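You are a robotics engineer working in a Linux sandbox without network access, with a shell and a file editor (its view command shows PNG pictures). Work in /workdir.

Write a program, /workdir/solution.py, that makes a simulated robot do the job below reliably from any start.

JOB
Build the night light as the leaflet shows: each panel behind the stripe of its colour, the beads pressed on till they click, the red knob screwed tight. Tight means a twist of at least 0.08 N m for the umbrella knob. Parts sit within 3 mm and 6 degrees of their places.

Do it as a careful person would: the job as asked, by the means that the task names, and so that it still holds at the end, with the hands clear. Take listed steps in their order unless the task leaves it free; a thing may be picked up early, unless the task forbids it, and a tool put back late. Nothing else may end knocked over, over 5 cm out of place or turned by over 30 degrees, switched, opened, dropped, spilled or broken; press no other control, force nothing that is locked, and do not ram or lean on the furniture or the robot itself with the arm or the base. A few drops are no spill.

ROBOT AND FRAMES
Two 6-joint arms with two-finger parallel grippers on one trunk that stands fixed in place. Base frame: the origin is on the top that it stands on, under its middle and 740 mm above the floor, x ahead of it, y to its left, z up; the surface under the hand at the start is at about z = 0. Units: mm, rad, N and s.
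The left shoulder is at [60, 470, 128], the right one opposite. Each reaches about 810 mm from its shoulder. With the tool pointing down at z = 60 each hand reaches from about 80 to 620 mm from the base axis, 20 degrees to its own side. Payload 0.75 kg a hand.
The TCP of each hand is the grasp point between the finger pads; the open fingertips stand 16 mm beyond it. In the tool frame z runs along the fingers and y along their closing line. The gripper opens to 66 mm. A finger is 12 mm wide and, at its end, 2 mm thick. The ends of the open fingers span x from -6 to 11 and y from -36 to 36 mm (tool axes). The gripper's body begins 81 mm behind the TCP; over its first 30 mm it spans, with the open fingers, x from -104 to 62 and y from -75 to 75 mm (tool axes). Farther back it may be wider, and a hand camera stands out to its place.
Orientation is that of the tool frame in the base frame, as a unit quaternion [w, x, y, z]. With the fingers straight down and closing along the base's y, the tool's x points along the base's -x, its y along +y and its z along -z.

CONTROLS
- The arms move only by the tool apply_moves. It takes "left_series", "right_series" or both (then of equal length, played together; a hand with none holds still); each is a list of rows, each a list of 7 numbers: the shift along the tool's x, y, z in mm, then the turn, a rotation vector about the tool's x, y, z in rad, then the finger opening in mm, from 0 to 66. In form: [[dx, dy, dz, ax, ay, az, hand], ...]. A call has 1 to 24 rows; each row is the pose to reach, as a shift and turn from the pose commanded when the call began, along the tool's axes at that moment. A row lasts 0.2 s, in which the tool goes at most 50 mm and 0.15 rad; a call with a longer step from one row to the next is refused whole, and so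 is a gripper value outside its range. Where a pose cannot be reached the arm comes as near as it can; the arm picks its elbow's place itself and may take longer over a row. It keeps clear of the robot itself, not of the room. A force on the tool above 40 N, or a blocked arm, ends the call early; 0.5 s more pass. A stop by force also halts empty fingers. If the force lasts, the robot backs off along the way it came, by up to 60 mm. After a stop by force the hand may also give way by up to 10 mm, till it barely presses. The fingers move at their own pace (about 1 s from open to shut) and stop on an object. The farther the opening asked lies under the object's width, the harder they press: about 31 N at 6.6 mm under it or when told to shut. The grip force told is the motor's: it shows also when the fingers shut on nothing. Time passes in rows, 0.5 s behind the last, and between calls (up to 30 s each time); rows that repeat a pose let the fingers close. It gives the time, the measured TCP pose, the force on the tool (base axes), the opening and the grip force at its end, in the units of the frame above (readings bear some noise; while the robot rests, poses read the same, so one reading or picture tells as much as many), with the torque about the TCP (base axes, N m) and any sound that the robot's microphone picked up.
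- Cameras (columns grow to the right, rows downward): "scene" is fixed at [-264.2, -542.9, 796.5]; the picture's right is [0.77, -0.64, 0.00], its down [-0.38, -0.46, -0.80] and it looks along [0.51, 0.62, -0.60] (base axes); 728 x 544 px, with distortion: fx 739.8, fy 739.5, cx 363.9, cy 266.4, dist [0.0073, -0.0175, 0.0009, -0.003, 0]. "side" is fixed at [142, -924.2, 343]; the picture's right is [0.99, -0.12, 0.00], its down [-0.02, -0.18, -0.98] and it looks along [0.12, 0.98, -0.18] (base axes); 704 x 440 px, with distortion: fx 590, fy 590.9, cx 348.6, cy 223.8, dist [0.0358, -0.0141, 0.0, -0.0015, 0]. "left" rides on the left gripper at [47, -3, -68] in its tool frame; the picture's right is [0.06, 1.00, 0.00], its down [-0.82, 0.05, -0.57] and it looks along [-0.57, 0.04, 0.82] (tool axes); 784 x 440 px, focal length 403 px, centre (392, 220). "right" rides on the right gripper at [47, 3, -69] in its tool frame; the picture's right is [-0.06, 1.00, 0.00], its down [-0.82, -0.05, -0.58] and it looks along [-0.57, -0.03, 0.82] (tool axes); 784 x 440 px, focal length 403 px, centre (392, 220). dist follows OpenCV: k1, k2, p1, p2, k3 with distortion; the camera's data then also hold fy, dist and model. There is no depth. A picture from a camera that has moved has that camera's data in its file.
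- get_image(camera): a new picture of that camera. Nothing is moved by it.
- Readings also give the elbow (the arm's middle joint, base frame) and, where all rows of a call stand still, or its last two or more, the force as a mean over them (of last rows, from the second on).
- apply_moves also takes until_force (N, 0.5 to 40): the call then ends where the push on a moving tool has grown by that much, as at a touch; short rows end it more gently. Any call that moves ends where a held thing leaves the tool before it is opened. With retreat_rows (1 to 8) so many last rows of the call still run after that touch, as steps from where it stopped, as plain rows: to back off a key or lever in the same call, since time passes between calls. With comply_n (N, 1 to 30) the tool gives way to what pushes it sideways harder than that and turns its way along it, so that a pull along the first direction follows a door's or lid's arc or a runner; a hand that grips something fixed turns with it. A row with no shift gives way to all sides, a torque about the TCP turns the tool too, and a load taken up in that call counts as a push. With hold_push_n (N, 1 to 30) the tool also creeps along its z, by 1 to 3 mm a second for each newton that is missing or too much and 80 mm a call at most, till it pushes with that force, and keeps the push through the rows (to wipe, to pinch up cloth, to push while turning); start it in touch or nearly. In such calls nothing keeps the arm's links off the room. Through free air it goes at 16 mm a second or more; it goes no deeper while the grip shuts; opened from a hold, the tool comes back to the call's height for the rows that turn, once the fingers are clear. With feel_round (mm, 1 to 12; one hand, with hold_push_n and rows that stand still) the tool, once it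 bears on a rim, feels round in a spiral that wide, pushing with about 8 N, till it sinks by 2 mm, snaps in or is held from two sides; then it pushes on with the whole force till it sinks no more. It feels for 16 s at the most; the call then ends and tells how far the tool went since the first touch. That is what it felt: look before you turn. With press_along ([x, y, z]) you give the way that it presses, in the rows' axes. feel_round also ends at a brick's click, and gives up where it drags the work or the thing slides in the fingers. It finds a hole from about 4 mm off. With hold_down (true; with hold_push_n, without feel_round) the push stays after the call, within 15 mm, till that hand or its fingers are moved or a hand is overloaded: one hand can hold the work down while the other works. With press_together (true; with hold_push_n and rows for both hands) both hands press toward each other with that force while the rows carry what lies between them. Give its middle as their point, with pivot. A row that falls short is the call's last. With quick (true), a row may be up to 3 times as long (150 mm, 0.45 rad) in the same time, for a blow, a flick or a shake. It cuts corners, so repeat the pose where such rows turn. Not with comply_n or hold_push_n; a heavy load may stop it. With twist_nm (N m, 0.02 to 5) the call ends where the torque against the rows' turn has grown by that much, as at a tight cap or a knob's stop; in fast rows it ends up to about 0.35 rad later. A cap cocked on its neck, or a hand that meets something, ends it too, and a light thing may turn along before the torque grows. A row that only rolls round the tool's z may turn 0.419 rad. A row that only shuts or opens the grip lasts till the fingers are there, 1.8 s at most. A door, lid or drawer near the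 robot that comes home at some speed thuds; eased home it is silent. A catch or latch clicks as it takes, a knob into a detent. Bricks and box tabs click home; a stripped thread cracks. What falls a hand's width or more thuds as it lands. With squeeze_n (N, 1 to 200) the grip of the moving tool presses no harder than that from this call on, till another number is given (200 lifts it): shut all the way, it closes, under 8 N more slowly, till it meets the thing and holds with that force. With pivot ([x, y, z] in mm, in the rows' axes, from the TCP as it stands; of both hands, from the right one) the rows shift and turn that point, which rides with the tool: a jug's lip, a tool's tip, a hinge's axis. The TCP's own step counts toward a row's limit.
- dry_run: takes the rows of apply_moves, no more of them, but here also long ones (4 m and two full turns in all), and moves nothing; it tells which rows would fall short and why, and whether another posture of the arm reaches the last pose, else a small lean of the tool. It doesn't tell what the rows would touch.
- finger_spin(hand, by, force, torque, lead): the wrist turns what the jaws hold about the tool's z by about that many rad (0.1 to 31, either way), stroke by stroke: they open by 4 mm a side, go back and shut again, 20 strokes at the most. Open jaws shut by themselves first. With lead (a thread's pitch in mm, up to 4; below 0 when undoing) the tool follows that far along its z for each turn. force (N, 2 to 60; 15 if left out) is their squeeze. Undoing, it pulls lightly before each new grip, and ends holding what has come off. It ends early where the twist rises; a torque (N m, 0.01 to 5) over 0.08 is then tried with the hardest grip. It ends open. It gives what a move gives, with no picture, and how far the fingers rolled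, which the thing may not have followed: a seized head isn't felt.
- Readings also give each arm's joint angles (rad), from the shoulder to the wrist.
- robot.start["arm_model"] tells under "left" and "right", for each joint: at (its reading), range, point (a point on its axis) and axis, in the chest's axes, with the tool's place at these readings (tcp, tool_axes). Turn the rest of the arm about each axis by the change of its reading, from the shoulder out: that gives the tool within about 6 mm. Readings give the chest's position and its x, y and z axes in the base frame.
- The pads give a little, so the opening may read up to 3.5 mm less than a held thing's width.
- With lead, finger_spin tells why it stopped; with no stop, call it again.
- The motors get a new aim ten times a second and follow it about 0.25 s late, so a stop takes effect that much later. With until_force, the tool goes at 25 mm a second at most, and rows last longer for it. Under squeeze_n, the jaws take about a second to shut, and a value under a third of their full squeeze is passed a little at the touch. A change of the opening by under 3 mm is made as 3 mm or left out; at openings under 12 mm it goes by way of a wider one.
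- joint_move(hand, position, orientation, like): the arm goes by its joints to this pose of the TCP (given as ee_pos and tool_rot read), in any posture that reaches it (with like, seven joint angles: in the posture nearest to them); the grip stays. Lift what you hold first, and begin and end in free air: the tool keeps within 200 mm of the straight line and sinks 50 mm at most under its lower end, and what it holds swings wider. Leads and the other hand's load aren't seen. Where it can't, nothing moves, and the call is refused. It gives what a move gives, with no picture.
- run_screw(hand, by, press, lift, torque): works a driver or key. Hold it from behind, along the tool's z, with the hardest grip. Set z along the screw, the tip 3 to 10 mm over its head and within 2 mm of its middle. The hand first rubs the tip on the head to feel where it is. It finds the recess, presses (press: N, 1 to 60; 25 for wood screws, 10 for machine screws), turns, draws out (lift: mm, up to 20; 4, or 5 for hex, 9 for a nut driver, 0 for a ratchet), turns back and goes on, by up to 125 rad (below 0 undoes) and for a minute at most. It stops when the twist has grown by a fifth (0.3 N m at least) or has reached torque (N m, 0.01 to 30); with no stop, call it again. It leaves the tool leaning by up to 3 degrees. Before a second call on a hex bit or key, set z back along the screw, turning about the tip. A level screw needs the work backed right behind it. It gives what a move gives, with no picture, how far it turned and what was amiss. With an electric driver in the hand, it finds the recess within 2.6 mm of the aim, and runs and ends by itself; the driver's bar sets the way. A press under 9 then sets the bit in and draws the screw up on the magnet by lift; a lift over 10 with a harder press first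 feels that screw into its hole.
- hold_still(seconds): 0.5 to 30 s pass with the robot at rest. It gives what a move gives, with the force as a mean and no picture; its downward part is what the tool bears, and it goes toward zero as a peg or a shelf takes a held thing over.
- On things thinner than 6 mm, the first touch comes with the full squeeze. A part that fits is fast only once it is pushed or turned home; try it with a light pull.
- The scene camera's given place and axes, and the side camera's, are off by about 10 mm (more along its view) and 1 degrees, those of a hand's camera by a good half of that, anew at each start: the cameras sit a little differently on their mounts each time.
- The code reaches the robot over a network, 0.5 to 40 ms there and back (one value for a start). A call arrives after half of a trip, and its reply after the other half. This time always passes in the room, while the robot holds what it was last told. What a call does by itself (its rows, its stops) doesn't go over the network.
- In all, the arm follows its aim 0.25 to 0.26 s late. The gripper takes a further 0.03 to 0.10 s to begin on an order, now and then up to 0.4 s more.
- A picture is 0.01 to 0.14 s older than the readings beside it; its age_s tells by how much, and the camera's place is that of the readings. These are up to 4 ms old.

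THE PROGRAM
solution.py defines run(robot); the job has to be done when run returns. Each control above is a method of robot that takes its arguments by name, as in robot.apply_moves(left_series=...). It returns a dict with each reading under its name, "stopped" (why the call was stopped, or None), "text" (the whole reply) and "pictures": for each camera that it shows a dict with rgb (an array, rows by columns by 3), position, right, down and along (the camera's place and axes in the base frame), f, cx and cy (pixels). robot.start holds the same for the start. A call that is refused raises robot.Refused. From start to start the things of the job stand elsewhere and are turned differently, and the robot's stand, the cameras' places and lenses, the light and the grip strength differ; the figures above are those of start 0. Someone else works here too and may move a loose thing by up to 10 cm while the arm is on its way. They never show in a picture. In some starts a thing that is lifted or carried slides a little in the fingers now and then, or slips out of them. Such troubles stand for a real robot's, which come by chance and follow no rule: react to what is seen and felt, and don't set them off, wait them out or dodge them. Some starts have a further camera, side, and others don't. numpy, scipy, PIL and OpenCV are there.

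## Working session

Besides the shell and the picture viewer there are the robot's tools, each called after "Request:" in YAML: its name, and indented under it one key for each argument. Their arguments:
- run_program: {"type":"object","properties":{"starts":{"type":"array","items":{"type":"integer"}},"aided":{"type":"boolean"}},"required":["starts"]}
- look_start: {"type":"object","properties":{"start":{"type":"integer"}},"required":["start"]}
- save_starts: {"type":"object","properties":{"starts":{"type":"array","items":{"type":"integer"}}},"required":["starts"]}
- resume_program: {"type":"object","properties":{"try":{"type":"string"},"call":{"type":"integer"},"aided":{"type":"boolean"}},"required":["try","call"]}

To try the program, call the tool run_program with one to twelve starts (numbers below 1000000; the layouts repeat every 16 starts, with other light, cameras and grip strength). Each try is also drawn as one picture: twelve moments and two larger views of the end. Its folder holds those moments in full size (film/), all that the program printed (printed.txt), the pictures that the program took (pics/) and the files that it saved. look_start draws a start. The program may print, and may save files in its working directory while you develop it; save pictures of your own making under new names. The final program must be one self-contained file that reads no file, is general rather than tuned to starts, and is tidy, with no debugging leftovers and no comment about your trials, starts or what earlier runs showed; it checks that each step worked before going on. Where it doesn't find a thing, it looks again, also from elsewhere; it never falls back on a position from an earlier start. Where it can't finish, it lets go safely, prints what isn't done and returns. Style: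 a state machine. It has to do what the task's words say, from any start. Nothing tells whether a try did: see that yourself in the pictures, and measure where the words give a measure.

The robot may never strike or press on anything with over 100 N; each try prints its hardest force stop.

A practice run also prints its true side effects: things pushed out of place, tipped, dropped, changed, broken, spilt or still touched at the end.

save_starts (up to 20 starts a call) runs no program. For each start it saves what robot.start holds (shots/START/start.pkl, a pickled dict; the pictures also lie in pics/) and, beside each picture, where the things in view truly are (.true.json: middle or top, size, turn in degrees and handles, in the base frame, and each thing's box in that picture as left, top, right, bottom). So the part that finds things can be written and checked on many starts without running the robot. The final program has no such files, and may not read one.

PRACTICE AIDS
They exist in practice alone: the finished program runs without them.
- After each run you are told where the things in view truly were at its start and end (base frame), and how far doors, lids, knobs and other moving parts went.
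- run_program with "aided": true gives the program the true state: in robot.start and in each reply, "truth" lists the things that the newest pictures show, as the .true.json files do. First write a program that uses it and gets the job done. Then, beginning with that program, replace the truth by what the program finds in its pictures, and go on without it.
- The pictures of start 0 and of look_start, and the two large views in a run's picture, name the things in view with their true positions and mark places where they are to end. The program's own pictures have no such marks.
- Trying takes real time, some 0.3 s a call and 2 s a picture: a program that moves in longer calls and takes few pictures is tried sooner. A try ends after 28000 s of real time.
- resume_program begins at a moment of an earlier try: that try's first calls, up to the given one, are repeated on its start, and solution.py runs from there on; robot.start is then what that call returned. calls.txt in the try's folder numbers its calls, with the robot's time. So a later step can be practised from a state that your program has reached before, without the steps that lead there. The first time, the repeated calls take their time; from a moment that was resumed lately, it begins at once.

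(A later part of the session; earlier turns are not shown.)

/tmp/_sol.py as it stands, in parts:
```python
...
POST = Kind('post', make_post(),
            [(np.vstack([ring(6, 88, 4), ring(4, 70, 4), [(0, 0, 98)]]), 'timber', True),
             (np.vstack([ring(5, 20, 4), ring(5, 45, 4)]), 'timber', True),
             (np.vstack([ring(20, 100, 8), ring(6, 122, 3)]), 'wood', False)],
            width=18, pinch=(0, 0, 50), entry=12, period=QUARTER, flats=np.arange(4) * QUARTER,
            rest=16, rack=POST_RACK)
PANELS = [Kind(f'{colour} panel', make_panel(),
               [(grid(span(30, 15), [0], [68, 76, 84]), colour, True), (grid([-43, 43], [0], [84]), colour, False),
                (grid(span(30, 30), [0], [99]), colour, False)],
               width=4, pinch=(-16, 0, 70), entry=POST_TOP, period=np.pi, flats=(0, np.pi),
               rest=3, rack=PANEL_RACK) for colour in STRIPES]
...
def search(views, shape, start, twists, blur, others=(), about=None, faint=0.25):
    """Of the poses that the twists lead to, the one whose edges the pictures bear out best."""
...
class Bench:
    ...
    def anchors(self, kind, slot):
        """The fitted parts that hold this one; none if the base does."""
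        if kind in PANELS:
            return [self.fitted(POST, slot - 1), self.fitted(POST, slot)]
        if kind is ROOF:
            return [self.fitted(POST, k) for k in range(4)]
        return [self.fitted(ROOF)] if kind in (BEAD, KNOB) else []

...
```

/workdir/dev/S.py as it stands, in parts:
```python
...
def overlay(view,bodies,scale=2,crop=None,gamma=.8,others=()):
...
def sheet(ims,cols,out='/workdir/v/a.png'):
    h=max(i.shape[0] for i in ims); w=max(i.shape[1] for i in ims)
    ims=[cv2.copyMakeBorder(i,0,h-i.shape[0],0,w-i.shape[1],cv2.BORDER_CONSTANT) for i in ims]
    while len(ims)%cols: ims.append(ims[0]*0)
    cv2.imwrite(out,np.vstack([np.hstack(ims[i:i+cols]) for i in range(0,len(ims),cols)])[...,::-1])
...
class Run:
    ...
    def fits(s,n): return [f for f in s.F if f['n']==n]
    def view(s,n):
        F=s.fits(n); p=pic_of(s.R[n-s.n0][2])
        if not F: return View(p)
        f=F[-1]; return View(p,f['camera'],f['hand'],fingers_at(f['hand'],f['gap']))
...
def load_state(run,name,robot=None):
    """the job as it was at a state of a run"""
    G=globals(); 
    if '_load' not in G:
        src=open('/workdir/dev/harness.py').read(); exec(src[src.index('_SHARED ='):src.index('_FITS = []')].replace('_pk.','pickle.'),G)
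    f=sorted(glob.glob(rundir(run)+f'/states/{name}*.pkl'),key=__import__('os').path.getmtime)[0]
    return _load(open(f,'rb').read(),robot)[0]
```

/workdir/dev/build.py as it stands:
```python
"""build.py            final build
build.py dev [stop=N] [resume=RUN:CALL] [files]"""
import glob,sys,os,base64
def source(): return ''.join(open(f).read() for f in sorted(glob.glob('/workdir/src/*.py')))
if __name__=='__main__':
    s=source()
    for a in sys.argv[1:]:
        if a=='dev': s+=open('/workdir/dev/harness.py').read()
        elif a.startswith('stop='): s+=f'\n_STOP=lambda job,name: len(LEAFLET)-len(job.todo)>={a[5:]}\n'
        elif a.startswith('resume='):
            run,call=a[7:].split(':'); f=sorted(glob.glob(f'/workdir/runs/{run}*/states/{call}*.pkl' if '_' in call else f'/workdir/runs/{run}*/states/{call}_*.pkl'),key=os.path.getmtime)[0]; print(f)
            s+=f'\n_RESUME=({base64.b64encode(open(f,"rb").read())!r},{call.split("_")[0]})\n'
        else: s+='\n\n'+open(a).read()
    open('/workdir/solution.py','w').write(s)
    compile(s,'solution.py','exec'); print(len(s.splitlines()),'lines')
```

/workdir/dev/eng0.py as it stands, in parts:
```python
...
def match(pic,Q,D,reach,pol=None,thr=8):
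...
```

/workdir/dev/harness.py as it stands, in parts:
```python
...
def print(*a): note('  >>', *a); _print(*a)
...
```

```bash
cd /workdir; cat src/30_vision.py src/37_finder.py
```

```text
# ------------------------------------------------------------------ vision

def camera_pose(picture):
    axes = np.array([picture['right'], picture['down'], picture['along']], float).T
    u, _, v = np.linalg.svd(axes)
    return pose(picture['position'], u @ v)


class View:
    """A picture, where it was taken from, and the bodies of the hand that were in front."""

    def __init__(self, picture, camera=None, hand=None, blockers=()):
        self.image = cv2.GaussianBlur(np.asarray(picture['rgb'], np.float32), (0, 0), 0.6)
        self.size = np.array(self.image.shape[1::-1])
        self.focal = picture['f']
        self.centre = np.array([picture['cx'], picture['cy']]) - 0.5
        self.told = camera_pose(picture)
        self.camera = self.told if camera is None else camera
        self.hand, self.blockers = hand, list(blockers)
        self.usable = np.ones(self.image.shape[:2], bool)

    def seen_from(self, frame):
        """The same picture with its poses given in another frame."""
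        view, back = copy.copy(self), inv(frame)
        view.camera, view.hand = back @ self.camera, back @ self.hand
        view.blockers = [Body(shape, back @ place) for shape, place in self.blockers]
        return view

    def pixels(self, local):
        return local[..., :2] / np.maximum(local[..., 2:], 1e-3) * self.focal + self.centre

    def project(self, points):
        return self.pixels(carry(inv(self.camera), points))

    def on_level(self, pixels, z):
        """Where the rays through these pixels meet the level z."""
        flat = (np.asarray(pixels, float) - self.centre) / self.focal
        rays = np.concatenate([flat, np.ones_like(flat[..., :1])], -1) @ self.camera[:3, :3].T
        return self.camera[:3, 3] + rays * (z - self.camera[2, 3]) / rays[..., 2:]

    def inside(self, pixels, margin=3):
        return ((pixels > margin) & (pixels < self.size - 1 - margin)).all(-1)

    def sees(self, points, others=()):
        """Which points are in the picture and not behind the hand or the other bodies."""
        pixels = self.project(points)
        seen = self.inside(pixels)
        seen[seen] = self.usable[tuple(pixels[seen].round().astype(int).T[::-1])]
        for shape, frame in [*self.blockers, *others]:
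            back = inv(frame)
            seen[seen] = ~shape.hides(carry(back, self.camera[:3, 3]), carry(back, points[seen]), 0.6)
        return seen

    @staticmethod
    def sample(image, pixels, how=cv2.INTER_LINEAR):
        pixels = np.asarray(pixels, np.float32)
        return cv2.remap(image, pixels[..., 0], pixels[..., 1], how, borderMode=cv2.BORDER_REPLICATE)

    def colours(self):
        """Masks of the parts' colours, and as 'clear' of what the hand does not hide."""
        width, height = self.size
        flat = (grid(np.arange(2, height, 4), np.arange(2, width, 4))[:, ::-1] - self.centre) / self.focal
        clear = self.sees(carry(self.camera, np.c_[flat, np.ones(len(flat))] * 300))
        clear = cv2.resize(clear.reshape(height // 4, -1).astype(np.uint8), (width, height))
        masks = {**colour_masks(self), 'clear': 1}
        return {name: (mask * clear).astype(np.uint8) * 255 for name, mask in masks.items()}


Edges = collections.namedtuple('Edges', 'points normals tones')
Fit = collections.namedtuple('Fit', 'pose share count information')


def visible_edges(view, shape, frame, others=()):
    """The edge samples that should show, with their normals in the picture, pointing in."""
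    to_camera = inv(view.camera) @ frame
    eye = inv(to_camera)[:3, 3]
    rows = shape.edges
    sight = unit(eye - rows[:, :3])
    one, two = (sight * rows[:, 6:9]).sum(1), (sight * rows[:, 9:12]).sum(1)
    outline = (one > 0) != (two > 0)
    wanted = outline | ((np.minimum(one, two) > 0.08) & (rows[:, 18] != Shape.SMOOTH))
    wanted &= norm(np.cross(sight, rows[:, 3:6])) > 0.15
    rows, outline = rows[wanted], outline[wanted]
    shown = view.sees(carry(frame, rows[:, :3]), others) & ~shape.hides(eye, rows[:, :3], -0.03)
    rows, outline = rows[shown], outline[shown]
    pixels = view.pixels(carry(to_camera, rows[:, :3]))
    along = unit(view.pixels(carry(to_camera, rows[:, :3] + 0.1 * rows[:, 3:6])) - pixels)
    outward = view.pixels(carry(to_camera, rows[:, :3] + 0.1 * rows[:, 12:15])) - pixels
    normals = along[:, ::-1] * [-1, 1]
    normals[(normals * outward).sum(1) > 0] *= -1
    toned = outline | (rows[:, 18] == Shape.MARK)
    return Edges(rows[:, :3], normals, rows[:, 15:18] * toned[:, None])


def contrast(outer, inner, tones):
    """How strong each edge is for its brightness; zero where the colour changes the wrong way."""
    change = np.log((np.maximum(inner, 0) + 20) / (np.maximum(outer, 0) + 20))
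    return norm(change) * ((change * tones).sum(-1) >= 0.15 * norm(change) * norm(tones))


def match_edges(view, edges, to_camera, reach):
    """For each sample the place of the best edge within reach pixels, and whether one is."""
    pixels = view.pixels(carry(to_camera, edges.points))
    steps = span(reach + 1.5, 0.5)
    line = pixels[:, None] + steps[:, None] * edges.normals[:, None]
    along = (edges.normals[:, ::-1] * [-1, 1])[:, None]
    colours = sum(view.sample(view.image, line + k * along, cv2.INTER_CUBIC) for k in (-1, 0, 1)) / 3
    strength = norm(colours[:, 4:] - colours[:, :-4])
    before, peak, after = strength[:, :-2], strength[:, 1:-1], strength[:, 2:]
    steps = steps[3:-3]
    clear = contrast(colours[:, 1:-5], colours[:, 5:-1], edges.tones[:, None])
    clear *= (peak >= after) & (peak > before) & (peak > 5) & (clear > 0.05)
    worth = np.sqrt(clear) * np.exp(-0.75 * (steps / reach) ** 2)
    best = np.arange(len(worth)), worth.argmax(1)
    bend = before[best] - 2 * peak[best] + after[best] - 1e-9
    offset = steps[best[1]] + 0.5 * np.clip(0.5 * (before[best] - after[best]) / bend, -1, 1)
    return pixels + offset[:, None] * edges.normals, worth[best] > 0


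def misfit(view, to_camera, points, normals, targets):
    """The samples' distances from their edges, and how a twist of the thing changes them."""
    local = carry(to_camera, points)
    errors = ((targets - view.pixels(local)) * normals).sum(1)
    slope = np.c_[normals, -(normals * local[:, :2]).sum(1) / local[:, 2]] * view.focal / local[:, 2:]
    slope = slope @ to_camera[:3, :3]
    return errors, np.c_[slope, np.cross(points, slope)]


def fit(views, shape, start, spread, others=(), reaches=(4, 2.5, 1.5, 1.5), about=None):
    """Move a shape from start till its edges lie on those of the pictures.

    spread says how far it may be off (mm, rad) along and about the axes of the frame about,
    which are its own unless given.
    """
    scale = (np.eye(6) if about is None else adjoint(inv(about) @ start)) / np.maximum(spread, 1e-4)[:, None]
    stiffness = scale.T @ scale
    frame = start
    for reach in reaches:
        found, count = [], 0
        for view in views:
            edges = visible_edges(view, shape, frame, others)
            count += len(edges.points)
            if len(edges.points):
                targets, hit = match_edges(view, edges, inv(view.camera) @ frame, reach)
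                found.append((view, edges.points[hit], edges.normals[hit], targets[hit]))
        if not found:
            return Fit(start, 0.0, 0, stiffness)
        for _ in range(3):
            parts = [misfit(view, inv(view.camera) @ frame, *rest) for view, *rest in found]
            errors, slopes = (np.concatenate(column) for column in zip(*parts))
            weights = 1.5 / (1 + (errors / max(0.7, reach / 2)) ** 2) ** 2
            information = slopes.T @ (slopes * weights[:, None]) + stiffness
            pull = slopes.T @ (weights * errors) - stiffness @ untwist(inv(start) @ frame)
            frame = frame @ twist(np.linalg.solve(information, pull))
    return Fit(frame, (np.abs(errors) < 0.8).sum() / count, count, information)


def search(views, shape, start, twists, blur, others=(), about=None, faint=0.25):
    """Of the poses that the twists lead to, the one whose edges the pictures bear out best."""
    about = start if about is None else about
    turns = Rotation.from_rotvec(twists[:, 3:]).as_matrix()
    worth, shown = np.zeros(len(twists)), np.full(len(twists), 10.0)
    for view in views:
        edges = visible_edges(view, shape, start, others)
        some = slice(None, None, len(edges.points) // 250 + 1)
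        points, normals, tones = (column[some] for column in edges)
        if not len(points):
            continue
        soft = np.log(cv2.GaussianBlur(view.image, (0, 0), blur) + 20)
        to_camera, points = inv(view.camera) @ about, carry(inv(about) @ start, points)
        for first in range(0, len(twists), 2000):
            lot = slice(first, first + 2000)
            moved = points @ turns[lot].transpose(0, 2, 1) + twists[lot, None, :3]
            pixels = view.pixels(carry(to_camera, moved)).astype(np.float32)
            step = (normals * blur).astype(np.float32)
            change = view.sample(soft, pixels + step) - view.sample(soft, pixels - step)
            strength = np.sqrt(np.einsum('ijk,ijk->ij', change, change))
            inside = view.inside(pixels)
            strength *= (np.einsum('ijk,jk->ij', change, tones) >= 0.15 * strength * norm(tones)) & inside
            worth[lot] += (strength / (strength + faint)).sum(1)
            shown[lot] += inside.sum(1)
    worth = worth / shown - 1e-6 * norm(twists)
    return about @ twist(twists[worth.argmax()]) @ inv(about) @ start


def twist_grid(**reaches):
    """Twists on a grid; x, y, z shift and rx, ry, rz turn, each given as (reach, step)."""
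    return grid(*[span(*reaches.get(name, (0, 1))) for name in ('x', 'y', 'z', 'rx', 'ry', 'rz')])


def vote(views, signs, places, yaw=0.0):
    """For each place, how well the pictures that show it agree with a kind's colours."""
    votes, voters = np.zeros(len(places)), np.full(len(places), 0.3)
    for view, first in itertools.product(views, range(0, len(places), 20000)):
        lot = slice(first, first + 20000)
        worth, shown = 1.0, True
        for points, colour, wanted in signs:
            pixels = view.project(places[lot, None] + points @ rot(Z * yaw).T)
            clear = view.sample(view.colours['clear'], pixels).mean(1)
            share = view.sample(view.colours[colour], pixels).mean(1) / (clear + 1)
            worth = worth * (share if wanted else 1 - share)
            shown = shown & (clear > 128) if wanted else shown
        votes[lot] += worth * shown
        voters[lot] += shown
    return votes / voters


def candidates(views, kind, places):
    """Rough poses at which the pictures show a kind's colours, the likeliest first."""
    places = np.c_[places, np.full(len(places), kind.rest)]
    points, colour, _ = kind.signs[0]
    places = places[vote(views, [(ring(4, points[:, 2].mean(), 3), colour, True)], places) > 0.08]
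    if not len(places):
        return
    yaws = np.arange(0, kind.period - 0.01, 10 * DEG) if kind.radius > 30 else [0.0]
    worth = np.array([vote(views, kind.signs, places, yaw) for yaw in yaws])
    while worth.max() > 0.22:
        turn, place = np.unravel_index(worth.argmax(), worth.shape)
        yield upright(places[place], yaws[turn]), worth.max()
        worth[:, norm(places - places[place]) < max(kind.radius, 15)] = 0


def nearest_views(views, shape, frame, count):
    """The pictures that show a thing best."""
    points = carry(frame, shape.corners[::len(shape.corners) // 20 + 1])
    worth = [view.sees(points).mean() ** 2 / norm(view.camera[:3, 3] - frame[:3, 3]) for view in views]
    return [views[k] for k in np.argsort(worth)[::-1][:count] if worth[k] > 0]


def locate(views, kind, guess, reach, others=(), known=False, rise=0.0):
    """Fit a standing part within reach mm of the guess, and rise mm of its height; its turn may be known or not."""
    views = nearest_views(views, kind.shape, guess, 6)
    if not views:
        return Fit(guess, 0.0, 0, np.zeros((6, 6)))
    pixel = min(norm(view.camera[:3, 3] - guess[:3, 3]) / view.focal for view in views)
    large = kind.radius > 30
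    count = int(kind.period / min(10 * pixel / kind.radius, 15 * DEG) + 0.99)
    turns = [0.0] if known or large or not count else np.arange(count) * kind.period / count
    twists = twist_grid(x=(reach, 1.2), y=(reach, 1.2), z=(rise, 1.2), rz=((0.06 if known else 0.18) * large, 0.03))
    spread = np.r_[3, 3, 1, 0.006, 0.006, 0.15 * bool(kind.period)]
    fits = []
    for turn in turns:
        start = search(views, kind.shape, guess @ pose(turn=Z * turn), twists, max(1.0, 0.8 / pixel), others)
        fits.append(fit(views, kind.shape, start, spread, others, reaches=(5, 3, 2, 1.5, 1.5)))
    return max(fits, key=lambda found: found.share)


def locate_over(view, kind, seat, others):
    """Fit a part that should be in its seat, but may be stuck above it."""
    turn = 0.02 * bool(kind.period)
    seated = fit([view], kind.shape, seat, [1, 1, 0.8, 0.005, 0.005, turn], others, (8, 4, 2.5, 1.5))
    start = search([view], kind.shape, shifted(seat, Z * 7), twist_grid(x=(3, 1), y=(3, 1), z=(9, 1)), 1.5, others)
    free = fit([view], kind.shape, start, [2, 2, 2, 0.03, 0.03, 2 * turn], others, (5, 3, 2, 1.5))
    return free if free.share > seated.share + 0.1 else seated


def locate_held(view, shape, held, others):
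    """Fit a part between the pads, all in the hand's frame: as it was, or swayed, or slid along its axis and turned."""
    axes = pose(PADS[:3, 3], rot(Y * np.arctan2(-held[0, 2], -held[2, 2])))
    options = [(fit([view], shape, held, [0.05, 0.3, 0.05, 0.008, 0.001, 0.008], others, (2.5, 1.5), PADS), 0),
               (fit([view], shape, held, [0.05, 1, 0.15, 0.03, 0.002, 0.03], others, (12, 8, 4, 2.5, 1.5), PADS), 0.04)]
    for slide, turn in ((0, 0), (4, 0.06), (8, 0.16), (14, 0.4)):
        if max(found.share for found, _ in options) < 0.9:
            start = search([view], shape, held, twist_grid(z=(slide, 0.4), ry=(turn, 0.01)), 1.5, others, axes, 0.12)
            found = fit([view], shape, start, [0.3, 1, 0.5, 0.03, 0.02, 0.03], others, (6, 4, 2.5, 1.5), axes)
            change = untwist(inv(axes) @ found.pose @ inv(held) @ axes)
            options.append((found, 0.08 + 0.008 * norm(change[:3]) + 0.4 * abs(change[4])))
    return max(options, key=lambda option: option[0].share - option[1])[0]
```

```bash
cd /workdir/dev; export OMP_NUM_THREADS=1 OPENBLAS_NUM_THREADS=1; cat > t39.py <<'E'
from S import *
r=Run('025_start62'); ims=[]
for n in (252,255,258,261,263,265,267,269):
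    v=r.view(n); F=r.fits(n); f=F[-1]
    job=load_state('025_start62','261_insert')
    posts=job.bench.anchors(PANELS[2],2)
    B=[(POST.shape,p.pose,[]) for p in posts]
    ims.append(overlay(v,[],2,(300,0,490,440),.6))
sheet(ims,4)
E
python3 t39.py
```

```text
(no output)
```

View /workdir/v/a.png

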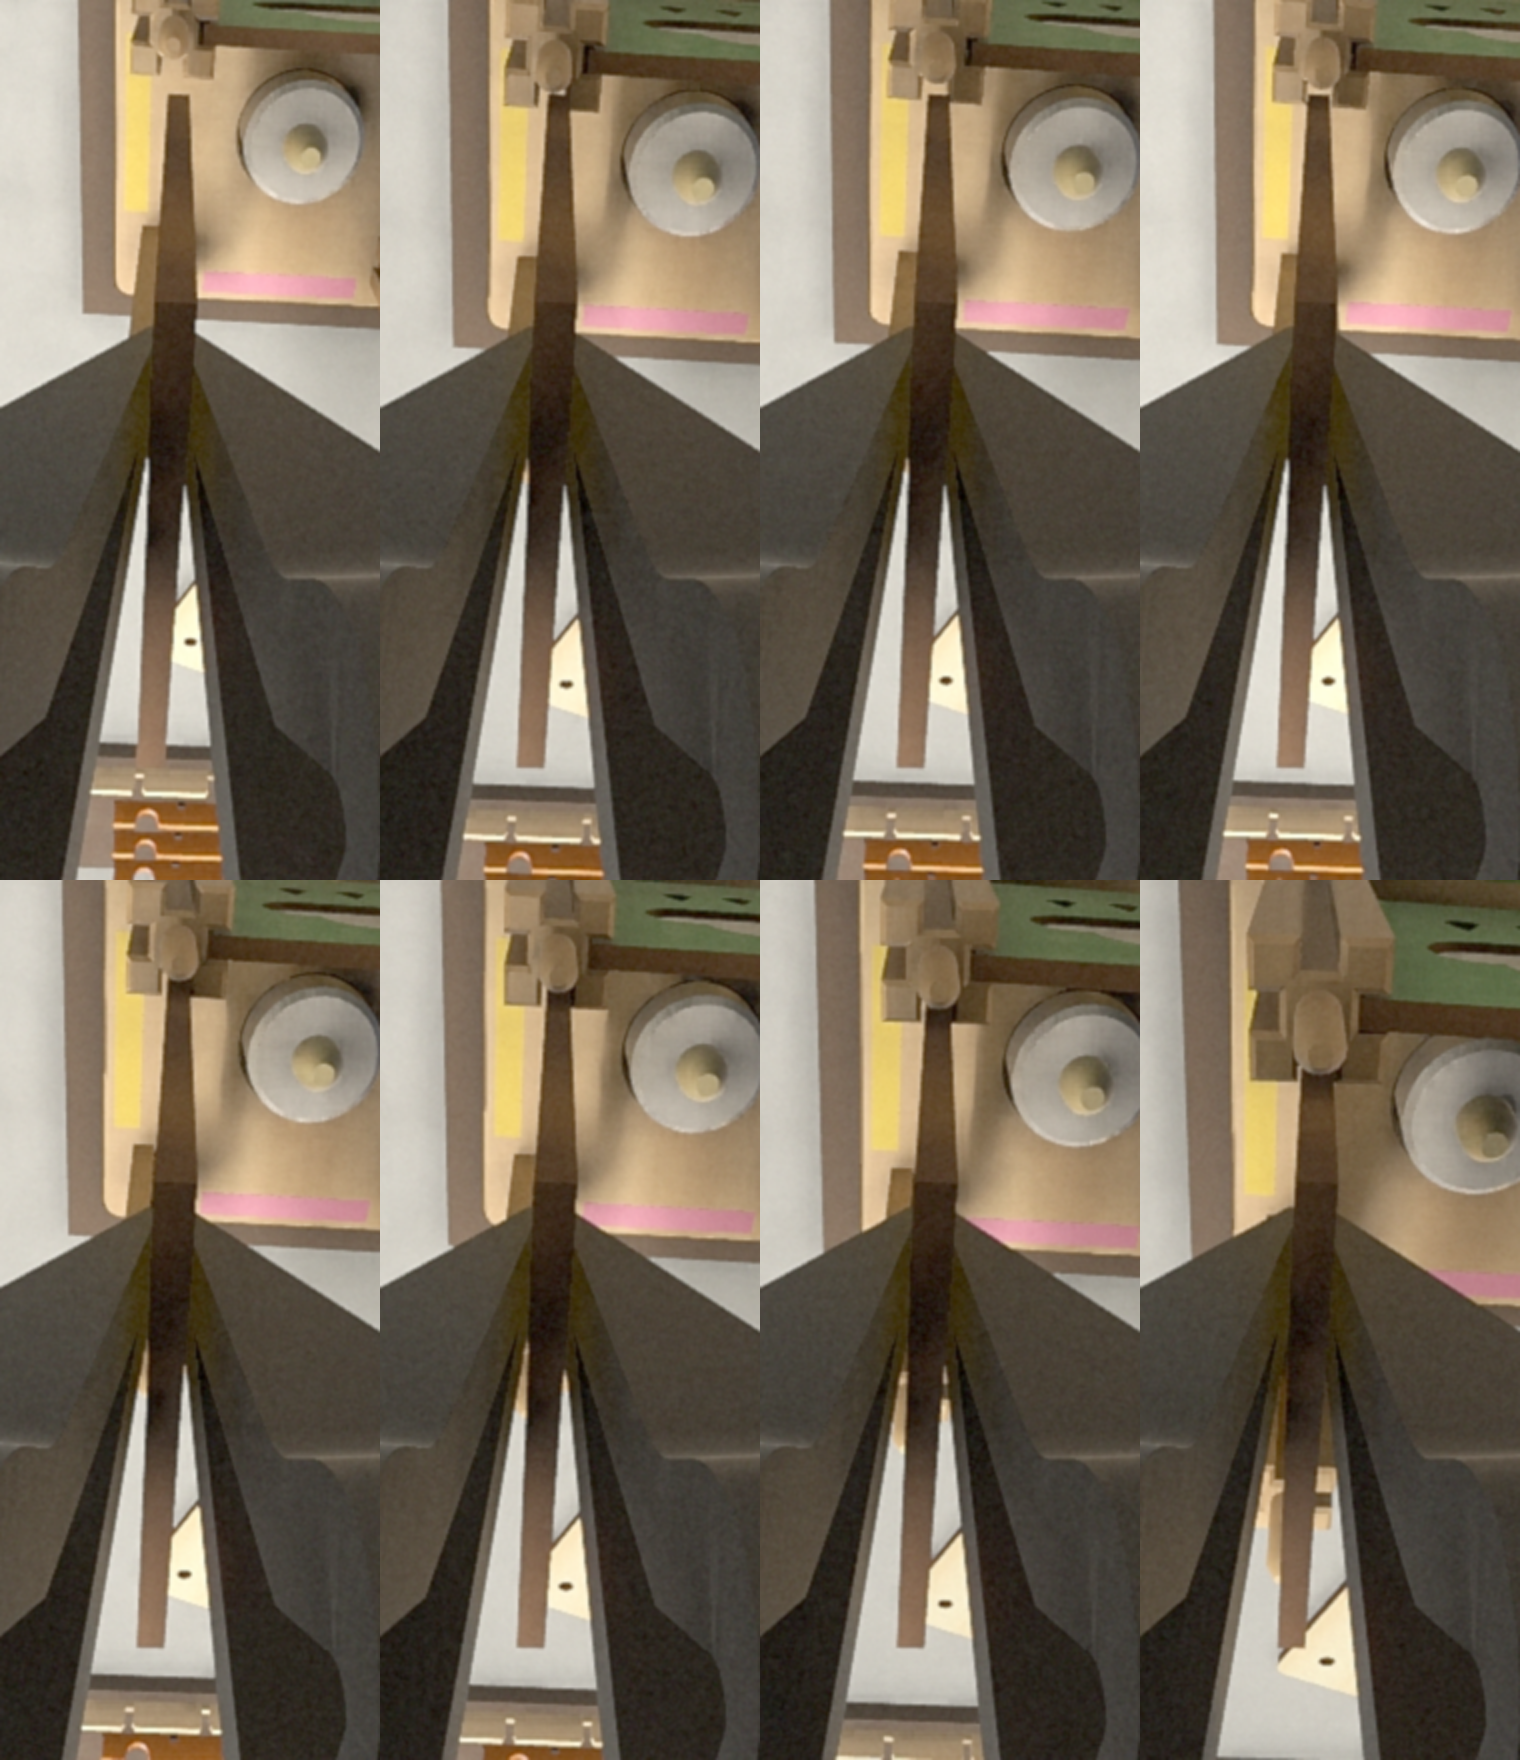

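```bash
cd /workdir/dev; cat > t40.py <<'E'
import glob,re,numpy as np
rows=[]
for d in sorted(glob.glob('/workdir/runs/02[2-5]_start*')):
    try: L=open(d+'/trace.txt').read().splitlines()
    except: continue
    state=None; cur=None
    for l in L:
        m=re.match(r'== (\d+) t=\d+ real=\d+ (\w+) (.*)',l)
        if m:
            state=m[2]; name=m[3]
            if state=='insert' and 'panel' in name: cur=dict(d=d.split('/')[-1],n=m[1],name=name,st=[],insp=[]); rows.append(cur)
            elif state!='inspect' or 'panel' not in name: cur=None
            continue
        if cur is None: continue
        m=re.search(r'move#\d+ (lower_to\d*) .*F \[(.*?)\].*off \[(.*?)\]',l)
        if m: cur['st'].append([m[1],np.array(m[2].split(),float),np.array(m[3].split(),float),None])
        m=re.search(r'review other v1 s([\d.]+)',l)
        if m:
            if state=='insert' and cur['st']: cur['st'][-1][3]=float(m[1])
            else: cur['insp'].append(float(m[1]))
done=[r for r in rows if r['insp']]
print(len(rows),len(done))
A=np.array([[r['st'][-1][1][2],r['st'][-1][2][2],r['st'][-1][3],r['insp'][0],r['st'][-1][0]!='lower_to',abs(r['st'][0][2][:2]).max()] for r in done],float)
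np.set_printoptions(precision=2,suppress=True,linewidth=200)
print('Fz, offz, share, inspect share, pushed, first off'); print(np.percentile(A,[0,1,2,5,25,50,75,95,98,99,100],axis=0))
for r,a in zip(done,A):
    if a[2]<.62 or a[3]<.62 or a[4] or a[0]>9: print(r['d'],r['n'],r['name'],a)
print('misses')
for r in rows:
    if not r['insp']: print(r['d'],r['n'],r['name'],[(s[0][8:],s[1][2],list(s[2]),s[3]) for s in r['st']].__repr__().replace('np.float64',''))
E
python3 t40.py
```

```text
154 120
Fz, offz, share, inspect share, pushed, first off
[[ 2.7  -0.72  0.34  0.32  0.    0.05]
 [ 2.72 -0.63  0.36  0.4   0.    0.07]
 [ 2.99 -0.46  0.38  0.56  0.    0.07]
 [ 3.9  -0.3   0.49  0.68  0.    0.13]
 [ 6.38 -0.01  0.69  0.77  0.    0.31]
 [ 7.75  0.26  0.78  0.81  0.    0.47]
 [ 9.3   0.62  0.83  0.85  0.    0.73]
 [11.8   1.02  0.86  0.89  0.05  1.08]
 [13.62  1.1   0.87  0.9   1.    1.17]
 [15.81  1.43  0.87  0.9   1.    1.43]
 [16.7   2.16  0.88  0.91  1.    1.77]]
023_start45 190 blue panel 0 [9.8  0.6  0.76 0.85 0.   0.32]
023_start45 283 pink panel 3 [9.6  0.04 0.82 0.86 0.   0.5 ]
023_start46 245 green panel 1 [6.8  0.5  0.55 0.65 0.   1.48]
023_start46 283 yellow panel 2 [10.8   0.3   0.34  0.58  0.    0.95]
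023_start46 317 pink panel 3 [8.1  0.01 0.39 0.83 0.   0.15]
023_start49 280 yellow panel 2 [11.6   0.85  0.66  0.65  0.    0.64]
023_start50 198 blue panel 0 [4.3  0.89 0.47 0.83 0.   0.33]
023_start50 263 yellow panel 2 [10.4   0.11  0.75  0.86  0.    0.8 ]
024_start51 197 blue panel 0 [3.8  0.42 0.56 0.79 0.   0.13]
024_start51 231 green panel 1 [9.7  0.08 0.8  0.89 0.   0.47]
024_start52 282 yellow panel 2 [6.7  0.8  0.57 0.77 1.   0.4 ]
024_start52 324 pink panel 3 [11.    1.05  0.81  0.83  0.    0.55]
024_start53 199 blue panel 0 [ 9.3  -0.04  0.85  0.88  0.    0.98]
024_start55 200 blue panel 0 [9.3  0.27 0.81 0.82 0.   0.93]
024_start55 306 pink panel 3 [10.7   0.03  0.74  0.79  0.    0.7 ]
024_start56 212 blue panel 0 [9.7  0.96 0.87 0.85 0.   0.43]
024_start56 316 pink panel 3 [ 4.9  -0.17  0.63  0.55  0.    0.67]
024_start57 264 yellow panel 2 [13.5   0.73  0.64  0.72  1.    0.3 ]
024_start58 209 blue panel 0 [3.4  0.12 0.54 0.76 0.   1.13]
024_start58 264 green panel 1 [11.9   0.29  0.81  0.76  0.    0.28]
024_start58 327 yellow panel 2 [ 6.6  -0.08  0.49  0.74  0.    0.42]
024_start58 360 pink panel 3 [10.1   0.04  0.69  0.76  0.    0.91]
024_start59 225 green panel 1 [9.3  0.37 0.86 0.87 0.   0.61]
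024_start59 256 yellow panel 2 [13.7   1.02  0.86  0.77  0.    0.72]
024_start59 296 pink panel 3 [ 7.7  -0.1   0.58  0.73  0.    0.22]
024_start60 196 blue panel 0 [9.4  0.06 0.81 0.83 0.   0.29]
025_start61 237 green panel 1 [9.1  0.91 0.69 0.81 0.   0.07]
025_start61 268 yellow panel 2 [11.    1.09  0.66  0.71  0.    0.99]
025_start61 300 pink panel 3 [10.3   0.49  0.67  0.77  0.    0.31]
025_start62 261 yellow panel 2 [16.7   1.51  0.35  0.37  1.    1.04]
025_start62 294 pink panel 3 [ 9.9  -0.13  0.38  0.32  1.    0.75]
025_start63 265 blue panel 0 [5.4  0.45 0.5  0.68 0.   0.86]
025_start63 338 yellow panel 2 [10.    0.36  0.71  0.69  0.    1.77]
025_start63 380 pink panel 3 [9.7  0.14 0.72 0.8  0.   1.08]
025_start64 194 blue panel 0 [9.4  0.56 0.61 0.84 0.   0.9 ]
025_start64 225 green panel 1 [9.9  0.18 0.83 0.84 0.   0.67]
025_start64 257 yellow panel 2 [10.7   0.36  0.67  0.7   0.    0.07]
025_start65 269 yellow panel 2 [2.8  0.18 0.59 0.7  0.   0.51]
025_start66 274 yellow panel 2 [9.9  1.11 0.63 0.84 1.   0.25]
025_start67 237 green panel 1 [11.9   0.75  0.85  0.84  0.    0.4 ]
025_start68 286 yellow panel 2 [11.8   0.87  0.75  0.83  0.    0.48]
025_start68 320 pink panel 3 [4.6  0.98 0.61 0.82 0.   0.71]
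025_start69 228 green panel 1 [ 9.3  -0.1   0.83  0.86  0.    0.33]
025_start69 262 yellow panel 2 [11.1   0.5   0.75  0.72  0.    0.33]
025_start70 218 green panel 1 [9.3  0.34 0.86 0.88 0.   0.5 ]
025_start70 287 yellow panel 2 [16.3   2.16  0.38  0.85  1.    0.14]
025_start71 239 green panel 1 [9.3  0.01 0.85 0.9  0.   0.17]
025_start72 283 pink panel 3 [9.5  0.19 0.78 0.85 0.   0.49]
misses
022_start39 181 blue panel 0 [('', (2.8), [(0.01), (-0.26), (84.42)], 0.89), ('', (3.6), [(-0.3), (-0.27), (69.75)], 0.89), ('', (7.9), [(-0.23), (-0.7), (0.25)], 0.81)]
022_start39 214 green panel 1 [('', (3.2), [(-0.03), (-0.55), (85.85)], 0.88), ('', (3.1), [(-0.29), (0.14), (69.23)], 0.9), ('', (4.7), [(0.58), (0.46), (0.24)], 0.86)]
022_start39 241 yellow panel 2 [('', (2.8), [(-0.05), (-0.45), (84.54)], 0.83), ('', (3.1), [(0.1), (-0.44), (68.5)], 0.79), ('', (11.2), [(0.2), (-1.04), (0.53)], 0.84)]
022_start39 268 pink panel 3 [('', (2.8), [(0.64), (-0.06), (84.65)], 0.87), ('', (2.5), [(0.41), (-0.24), (69.35)], 0.88), ('', (7.9), [(-0.13), (-1.32), (-0.13)], 0.71)]
022_start40 183 blue panel 0 [('', (3.1), [(0.0), (-0.02), (84.01)], 0.92), ('', (2.6), [(0.63), (-0.17), (69.55)], 0.92), ('', (7.0), [(0.35), (-0.24), (0.26)], 0.76)]
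022_start40 213 green panel 1 [('', (2.3), [(-0.12), (-0.5), (84.76)], 0.94), ('', (2.7), [(-0.03), (0.54), (69.71)], 0.66), ('', (6.7), [(1.21), (0.41), (-0.01)], 0.83)]
022_start40 240 yellow panel 2 [('', (2.4), [(0.24), (0.49), (84.94)], 0.89), ('', (1.7), [(0.11), (-0.61), (69.88)], 0.88), ('', (5.8), [(-0.2), (-0.45), (0.25)], 0.83)]
022_start40 267 pink panel 3 [('', (2.5), [(0.23), (-0.37), (84.66)], 0.87), ('', (2.5), [(0.37), (-0.04), (69.46)], 0.87), ('', (5.8), [(0.48), (-0.37), (0.33)], 0.79)]
022_start41 190 blue panel 0 [('', (2.2), [(-0.1), (0.38), (83.68)], 0.88), ('', (2.4), [(-0.44), (-0.06), (69.4)], 0.88), ('', (7.1), [(0.36), (0.07), (0.06)], 0.77)]
022_start41 217 green panel 1 [('', (1.9), [(-0.01), (0.46), (84.17)], 0.9), ('', (3.6), [(-0.09), (0.11), (69.82)], 0.91), ('', (5.6), [(1.42), (0.17), (0.06)], 0.56)]
022_start41 274 yellow panel 2 [('', (3.0), [(-0.5), (-0.12), (85.38)], 0.62), ('', (2.9), [(0.85), (-0.27), (70.09)], 0.86), ('', (3.6), [(-0.2), (-2.99), (1.38)], 0.4), ('7', (6.3), [(0.46), (-1.64), (-0.96)], 0.56)]
022_start41 303 pink panel 3 [('', (2.8), [(-0.11), (0.82), (84.97)], 0.92), ('', (2.9), [(0.4), (-0.06), (69.27)], 0.92), ('', (9.9), [(0.77), (-1.88), (0.29)], 0.57)]
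022_start42 191 blue panel 0 [('', (3.2), [(0.75), (0.03), (84.46)], 0.92), ('', (0.1), [(-0.03), (-0.51), (69.3)], 0.92), ('', (6.7), [(0.0), (-0.52), (0.59)], 0.78)]
022_start42 219 green panel 1 [('', (2.9), [(-0.3), (-0.24), (85.13)], 0.9), ('', (2.9), [(-1.15), (-0.38), (70.54)], 0.94), ('', (8.0), [(-0.02), (-0.36), (0.32)], 0.86)]
022_start42 249 yellow panel 2 [('', (2.7), [(0.07), (-0.15), (85.01)], 0.88), ('', (0.1), [(-0.07), (0.55), (68.13)], 0.9), ('', (12.8), [(0.52), (-0.8), (1.17)], 0.79)]
022_start42 276 pink panel 3 [('', (2.6), [(0.08), (-0.04), (84.98)], 0.91), ('', (1.8), [(-0.21), (0.01), (69.4)], 0.92), ('', (6.7), [(-0.15), (-0.04), (0.15)], 0.82)]
022_start43 191 blue panel 0 [('', (2.3), [(-0.35), (-0.17), (84.61)], 0.92), ('', (2.2), [(-0.61), (0.75), (69.31)], 0.91), ('', (9.0), [(0.92), (-0.02), (-0.15)], 0.73)]
022_start43 224 green panel 1 [('', (2.6), [(0.29), (0.31), (85.08)], 0.96), ('', (1.4), [(0.23), (-0.22), (70.42)], 0.82), ('', (7.5), [(-0.1), (-0.4), (0.15)], 0.74)]
022_start43 251 yellow panel 2 [('', (3.0), [(-0.92), (-0.18), (84.97)], 0.87), ('', (1.8), [(-1.1), (0.14), (69.75)], 0.83), ('', (12.2), [(1.26), (-0.97), (2.9)], 0.69), ('7', (17.1), [(0.4), (-0.26), (1.43)], 0.71)]
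022_start43 289 pink panel 3 [('', (1.8), [(-1.08), (0.17), (84.96)], 0.54), ('', (19.2), [(7.81), (-1.03), (80.68)], 0.72), ('7', (9.9), [(4.35), (2.59), (64.7)], 0.37)]
022_start43 299 pink panel 3 [('', (24.7), [(8.69), (-2.38), (101.32)], 0.79), ('7', (33.0), [(15.75), (-1.58), (107.5)], 0.72)]
022_start43 316 pink panel 3 [('', (15.7), [(7.35), (-1.23), (95.32)], 0.76), ('7', (7.9), [(2.06), (4.0), (81.1)], 0.25), ('', (11.9), [(5.05), (0.62), (75.98)], 0.37), ('', (2.3), [(14.94), (-3.44), (32.33)], 0.27), ('7', (2.6), [(13.89), (-3.28), (29.48)], 0.35)]
022_start43 339 pink panel 3 [('', (1.1), [(14.46), (-5.02), (120.21)], 0.0), ('7', (1.5), [(11.12), (-3.11), (112.8)], 0.0)]
022_start43 356 pink panel 3 [('', (3.0), [(14.64), (-3.46), (120.87)], 0.0), ('7', (2.1), [(11.96), (-2.95), (114.41)], 0.8)]
022_start44 201 blue panel 0 [('', (2.5), [(-0.76), (1.1), (84.45)], 0.73), ('', (3.0), [(-0.64), (-0.68), (70.66)], 0.7), ('', (6.1), [(-0.45), (-1.93), (0.22)], 0.54)]
022_start44 229 green panel 1 [('', (3.1), [(0.49), (-0.15), (86.21)], 0.93), ('7', (2.9), [(-0.25), (1.51), (81.38)], 0.93), ('', (1.6), [(-0.25), (1.38), (67.15)], 0.58), ('', (6.9), [(0.68), (-0.3), (1.17)], 0.53), ('7', (14.5), [(0.32), (-1.04), (0.61)], 0.8)]
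022_start44 261 yellow panel 2 [('', (3.3), [(-0.17), (-0.49), (85.05)], 0.85), ('', (1.6), [(-0.3), (-0.29), (70.32)], 0.8), ('', (7.1), [(1.58), (-2.32), (0.22)], 0.6)]
022_start44 288 pink panel 3 [('', (2.2), [(0.38), (0.56), (84.17)], 0.89), ('', (2.4), [(0.7), (0.47), (68.73)], 0.88), ('', (6.0), [(1.27), (-0.31), (0.36)], 0.75)]
024_start58 251 green panel 1 [('', (6.7), [(0.88), (-2.11), (88.32)], 0.91), ('7', (0.9), [(-1.08), (-1.48), (85.22)], None)]
024_start58 311 yellow panel 2 [('', (6.7), [(0.63), (-0.59), (90.06)], 0.76), ('7', (11.6), [(1.37), (-0.88), (87.54)], None)]
025_start63 243 blue panel 0 [('', (5.4), [(0.14), (-0.84), (90.75)], 0.89), ('7', (5.3), [(0.75), (-0.07), (84.91)], None)]
025_start67 308 pink panel 3 [('', (3.0), [(0.31), (0.12), (86.13)], 0.88), ('', (3.0), [(0.65), (-0.62), (79.64)], 0.9), ('', (2.7), [(-0.2), (0.36), (70.0)], 0.92), ('', (2.9), [(-0.25), (0.19), (39.8)], 0.88), ('', (17.2), [(-0.94), (-3.17), (5.88)], None)]
025_start70 249 yellow panel 2 [('', (2.3), [(-0.38), (0.51), (85.25)], 0.72), ('', (2.5), [(-0.31), (-0.33), (79.06)], 0.71), ('', (1.2), [(-0.49), (0.56), (69.3)], 0.67), ('', (3.0), [(-0.01), (0.52), (40.18)], 0.62), ('', (16.9), [(1.91), (-2.82), (4.83)], 0.76), ('7', (18.9), [(2.1), (-2.54), (4.02)], 0.79)]
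025_start70 268 yellow panel 2 [('', (2.2), [(-0.07), (-0.21), (85.1)], 0.87), ('', (1.3), [(0.53), (-0.68), (79.54)], 0.9), ('', (1.4), [(0.26), (-0.53), (69.88)], 0.86), ('', (2.0), [(0.22), (0.07), (39.62)], 0.82), ('', (16.8), [(2.2), (-1.36), (4.3)], 0.81), ('7', (18.4), [(1.61), (-1.39), (3.21)], 0.82)]
```

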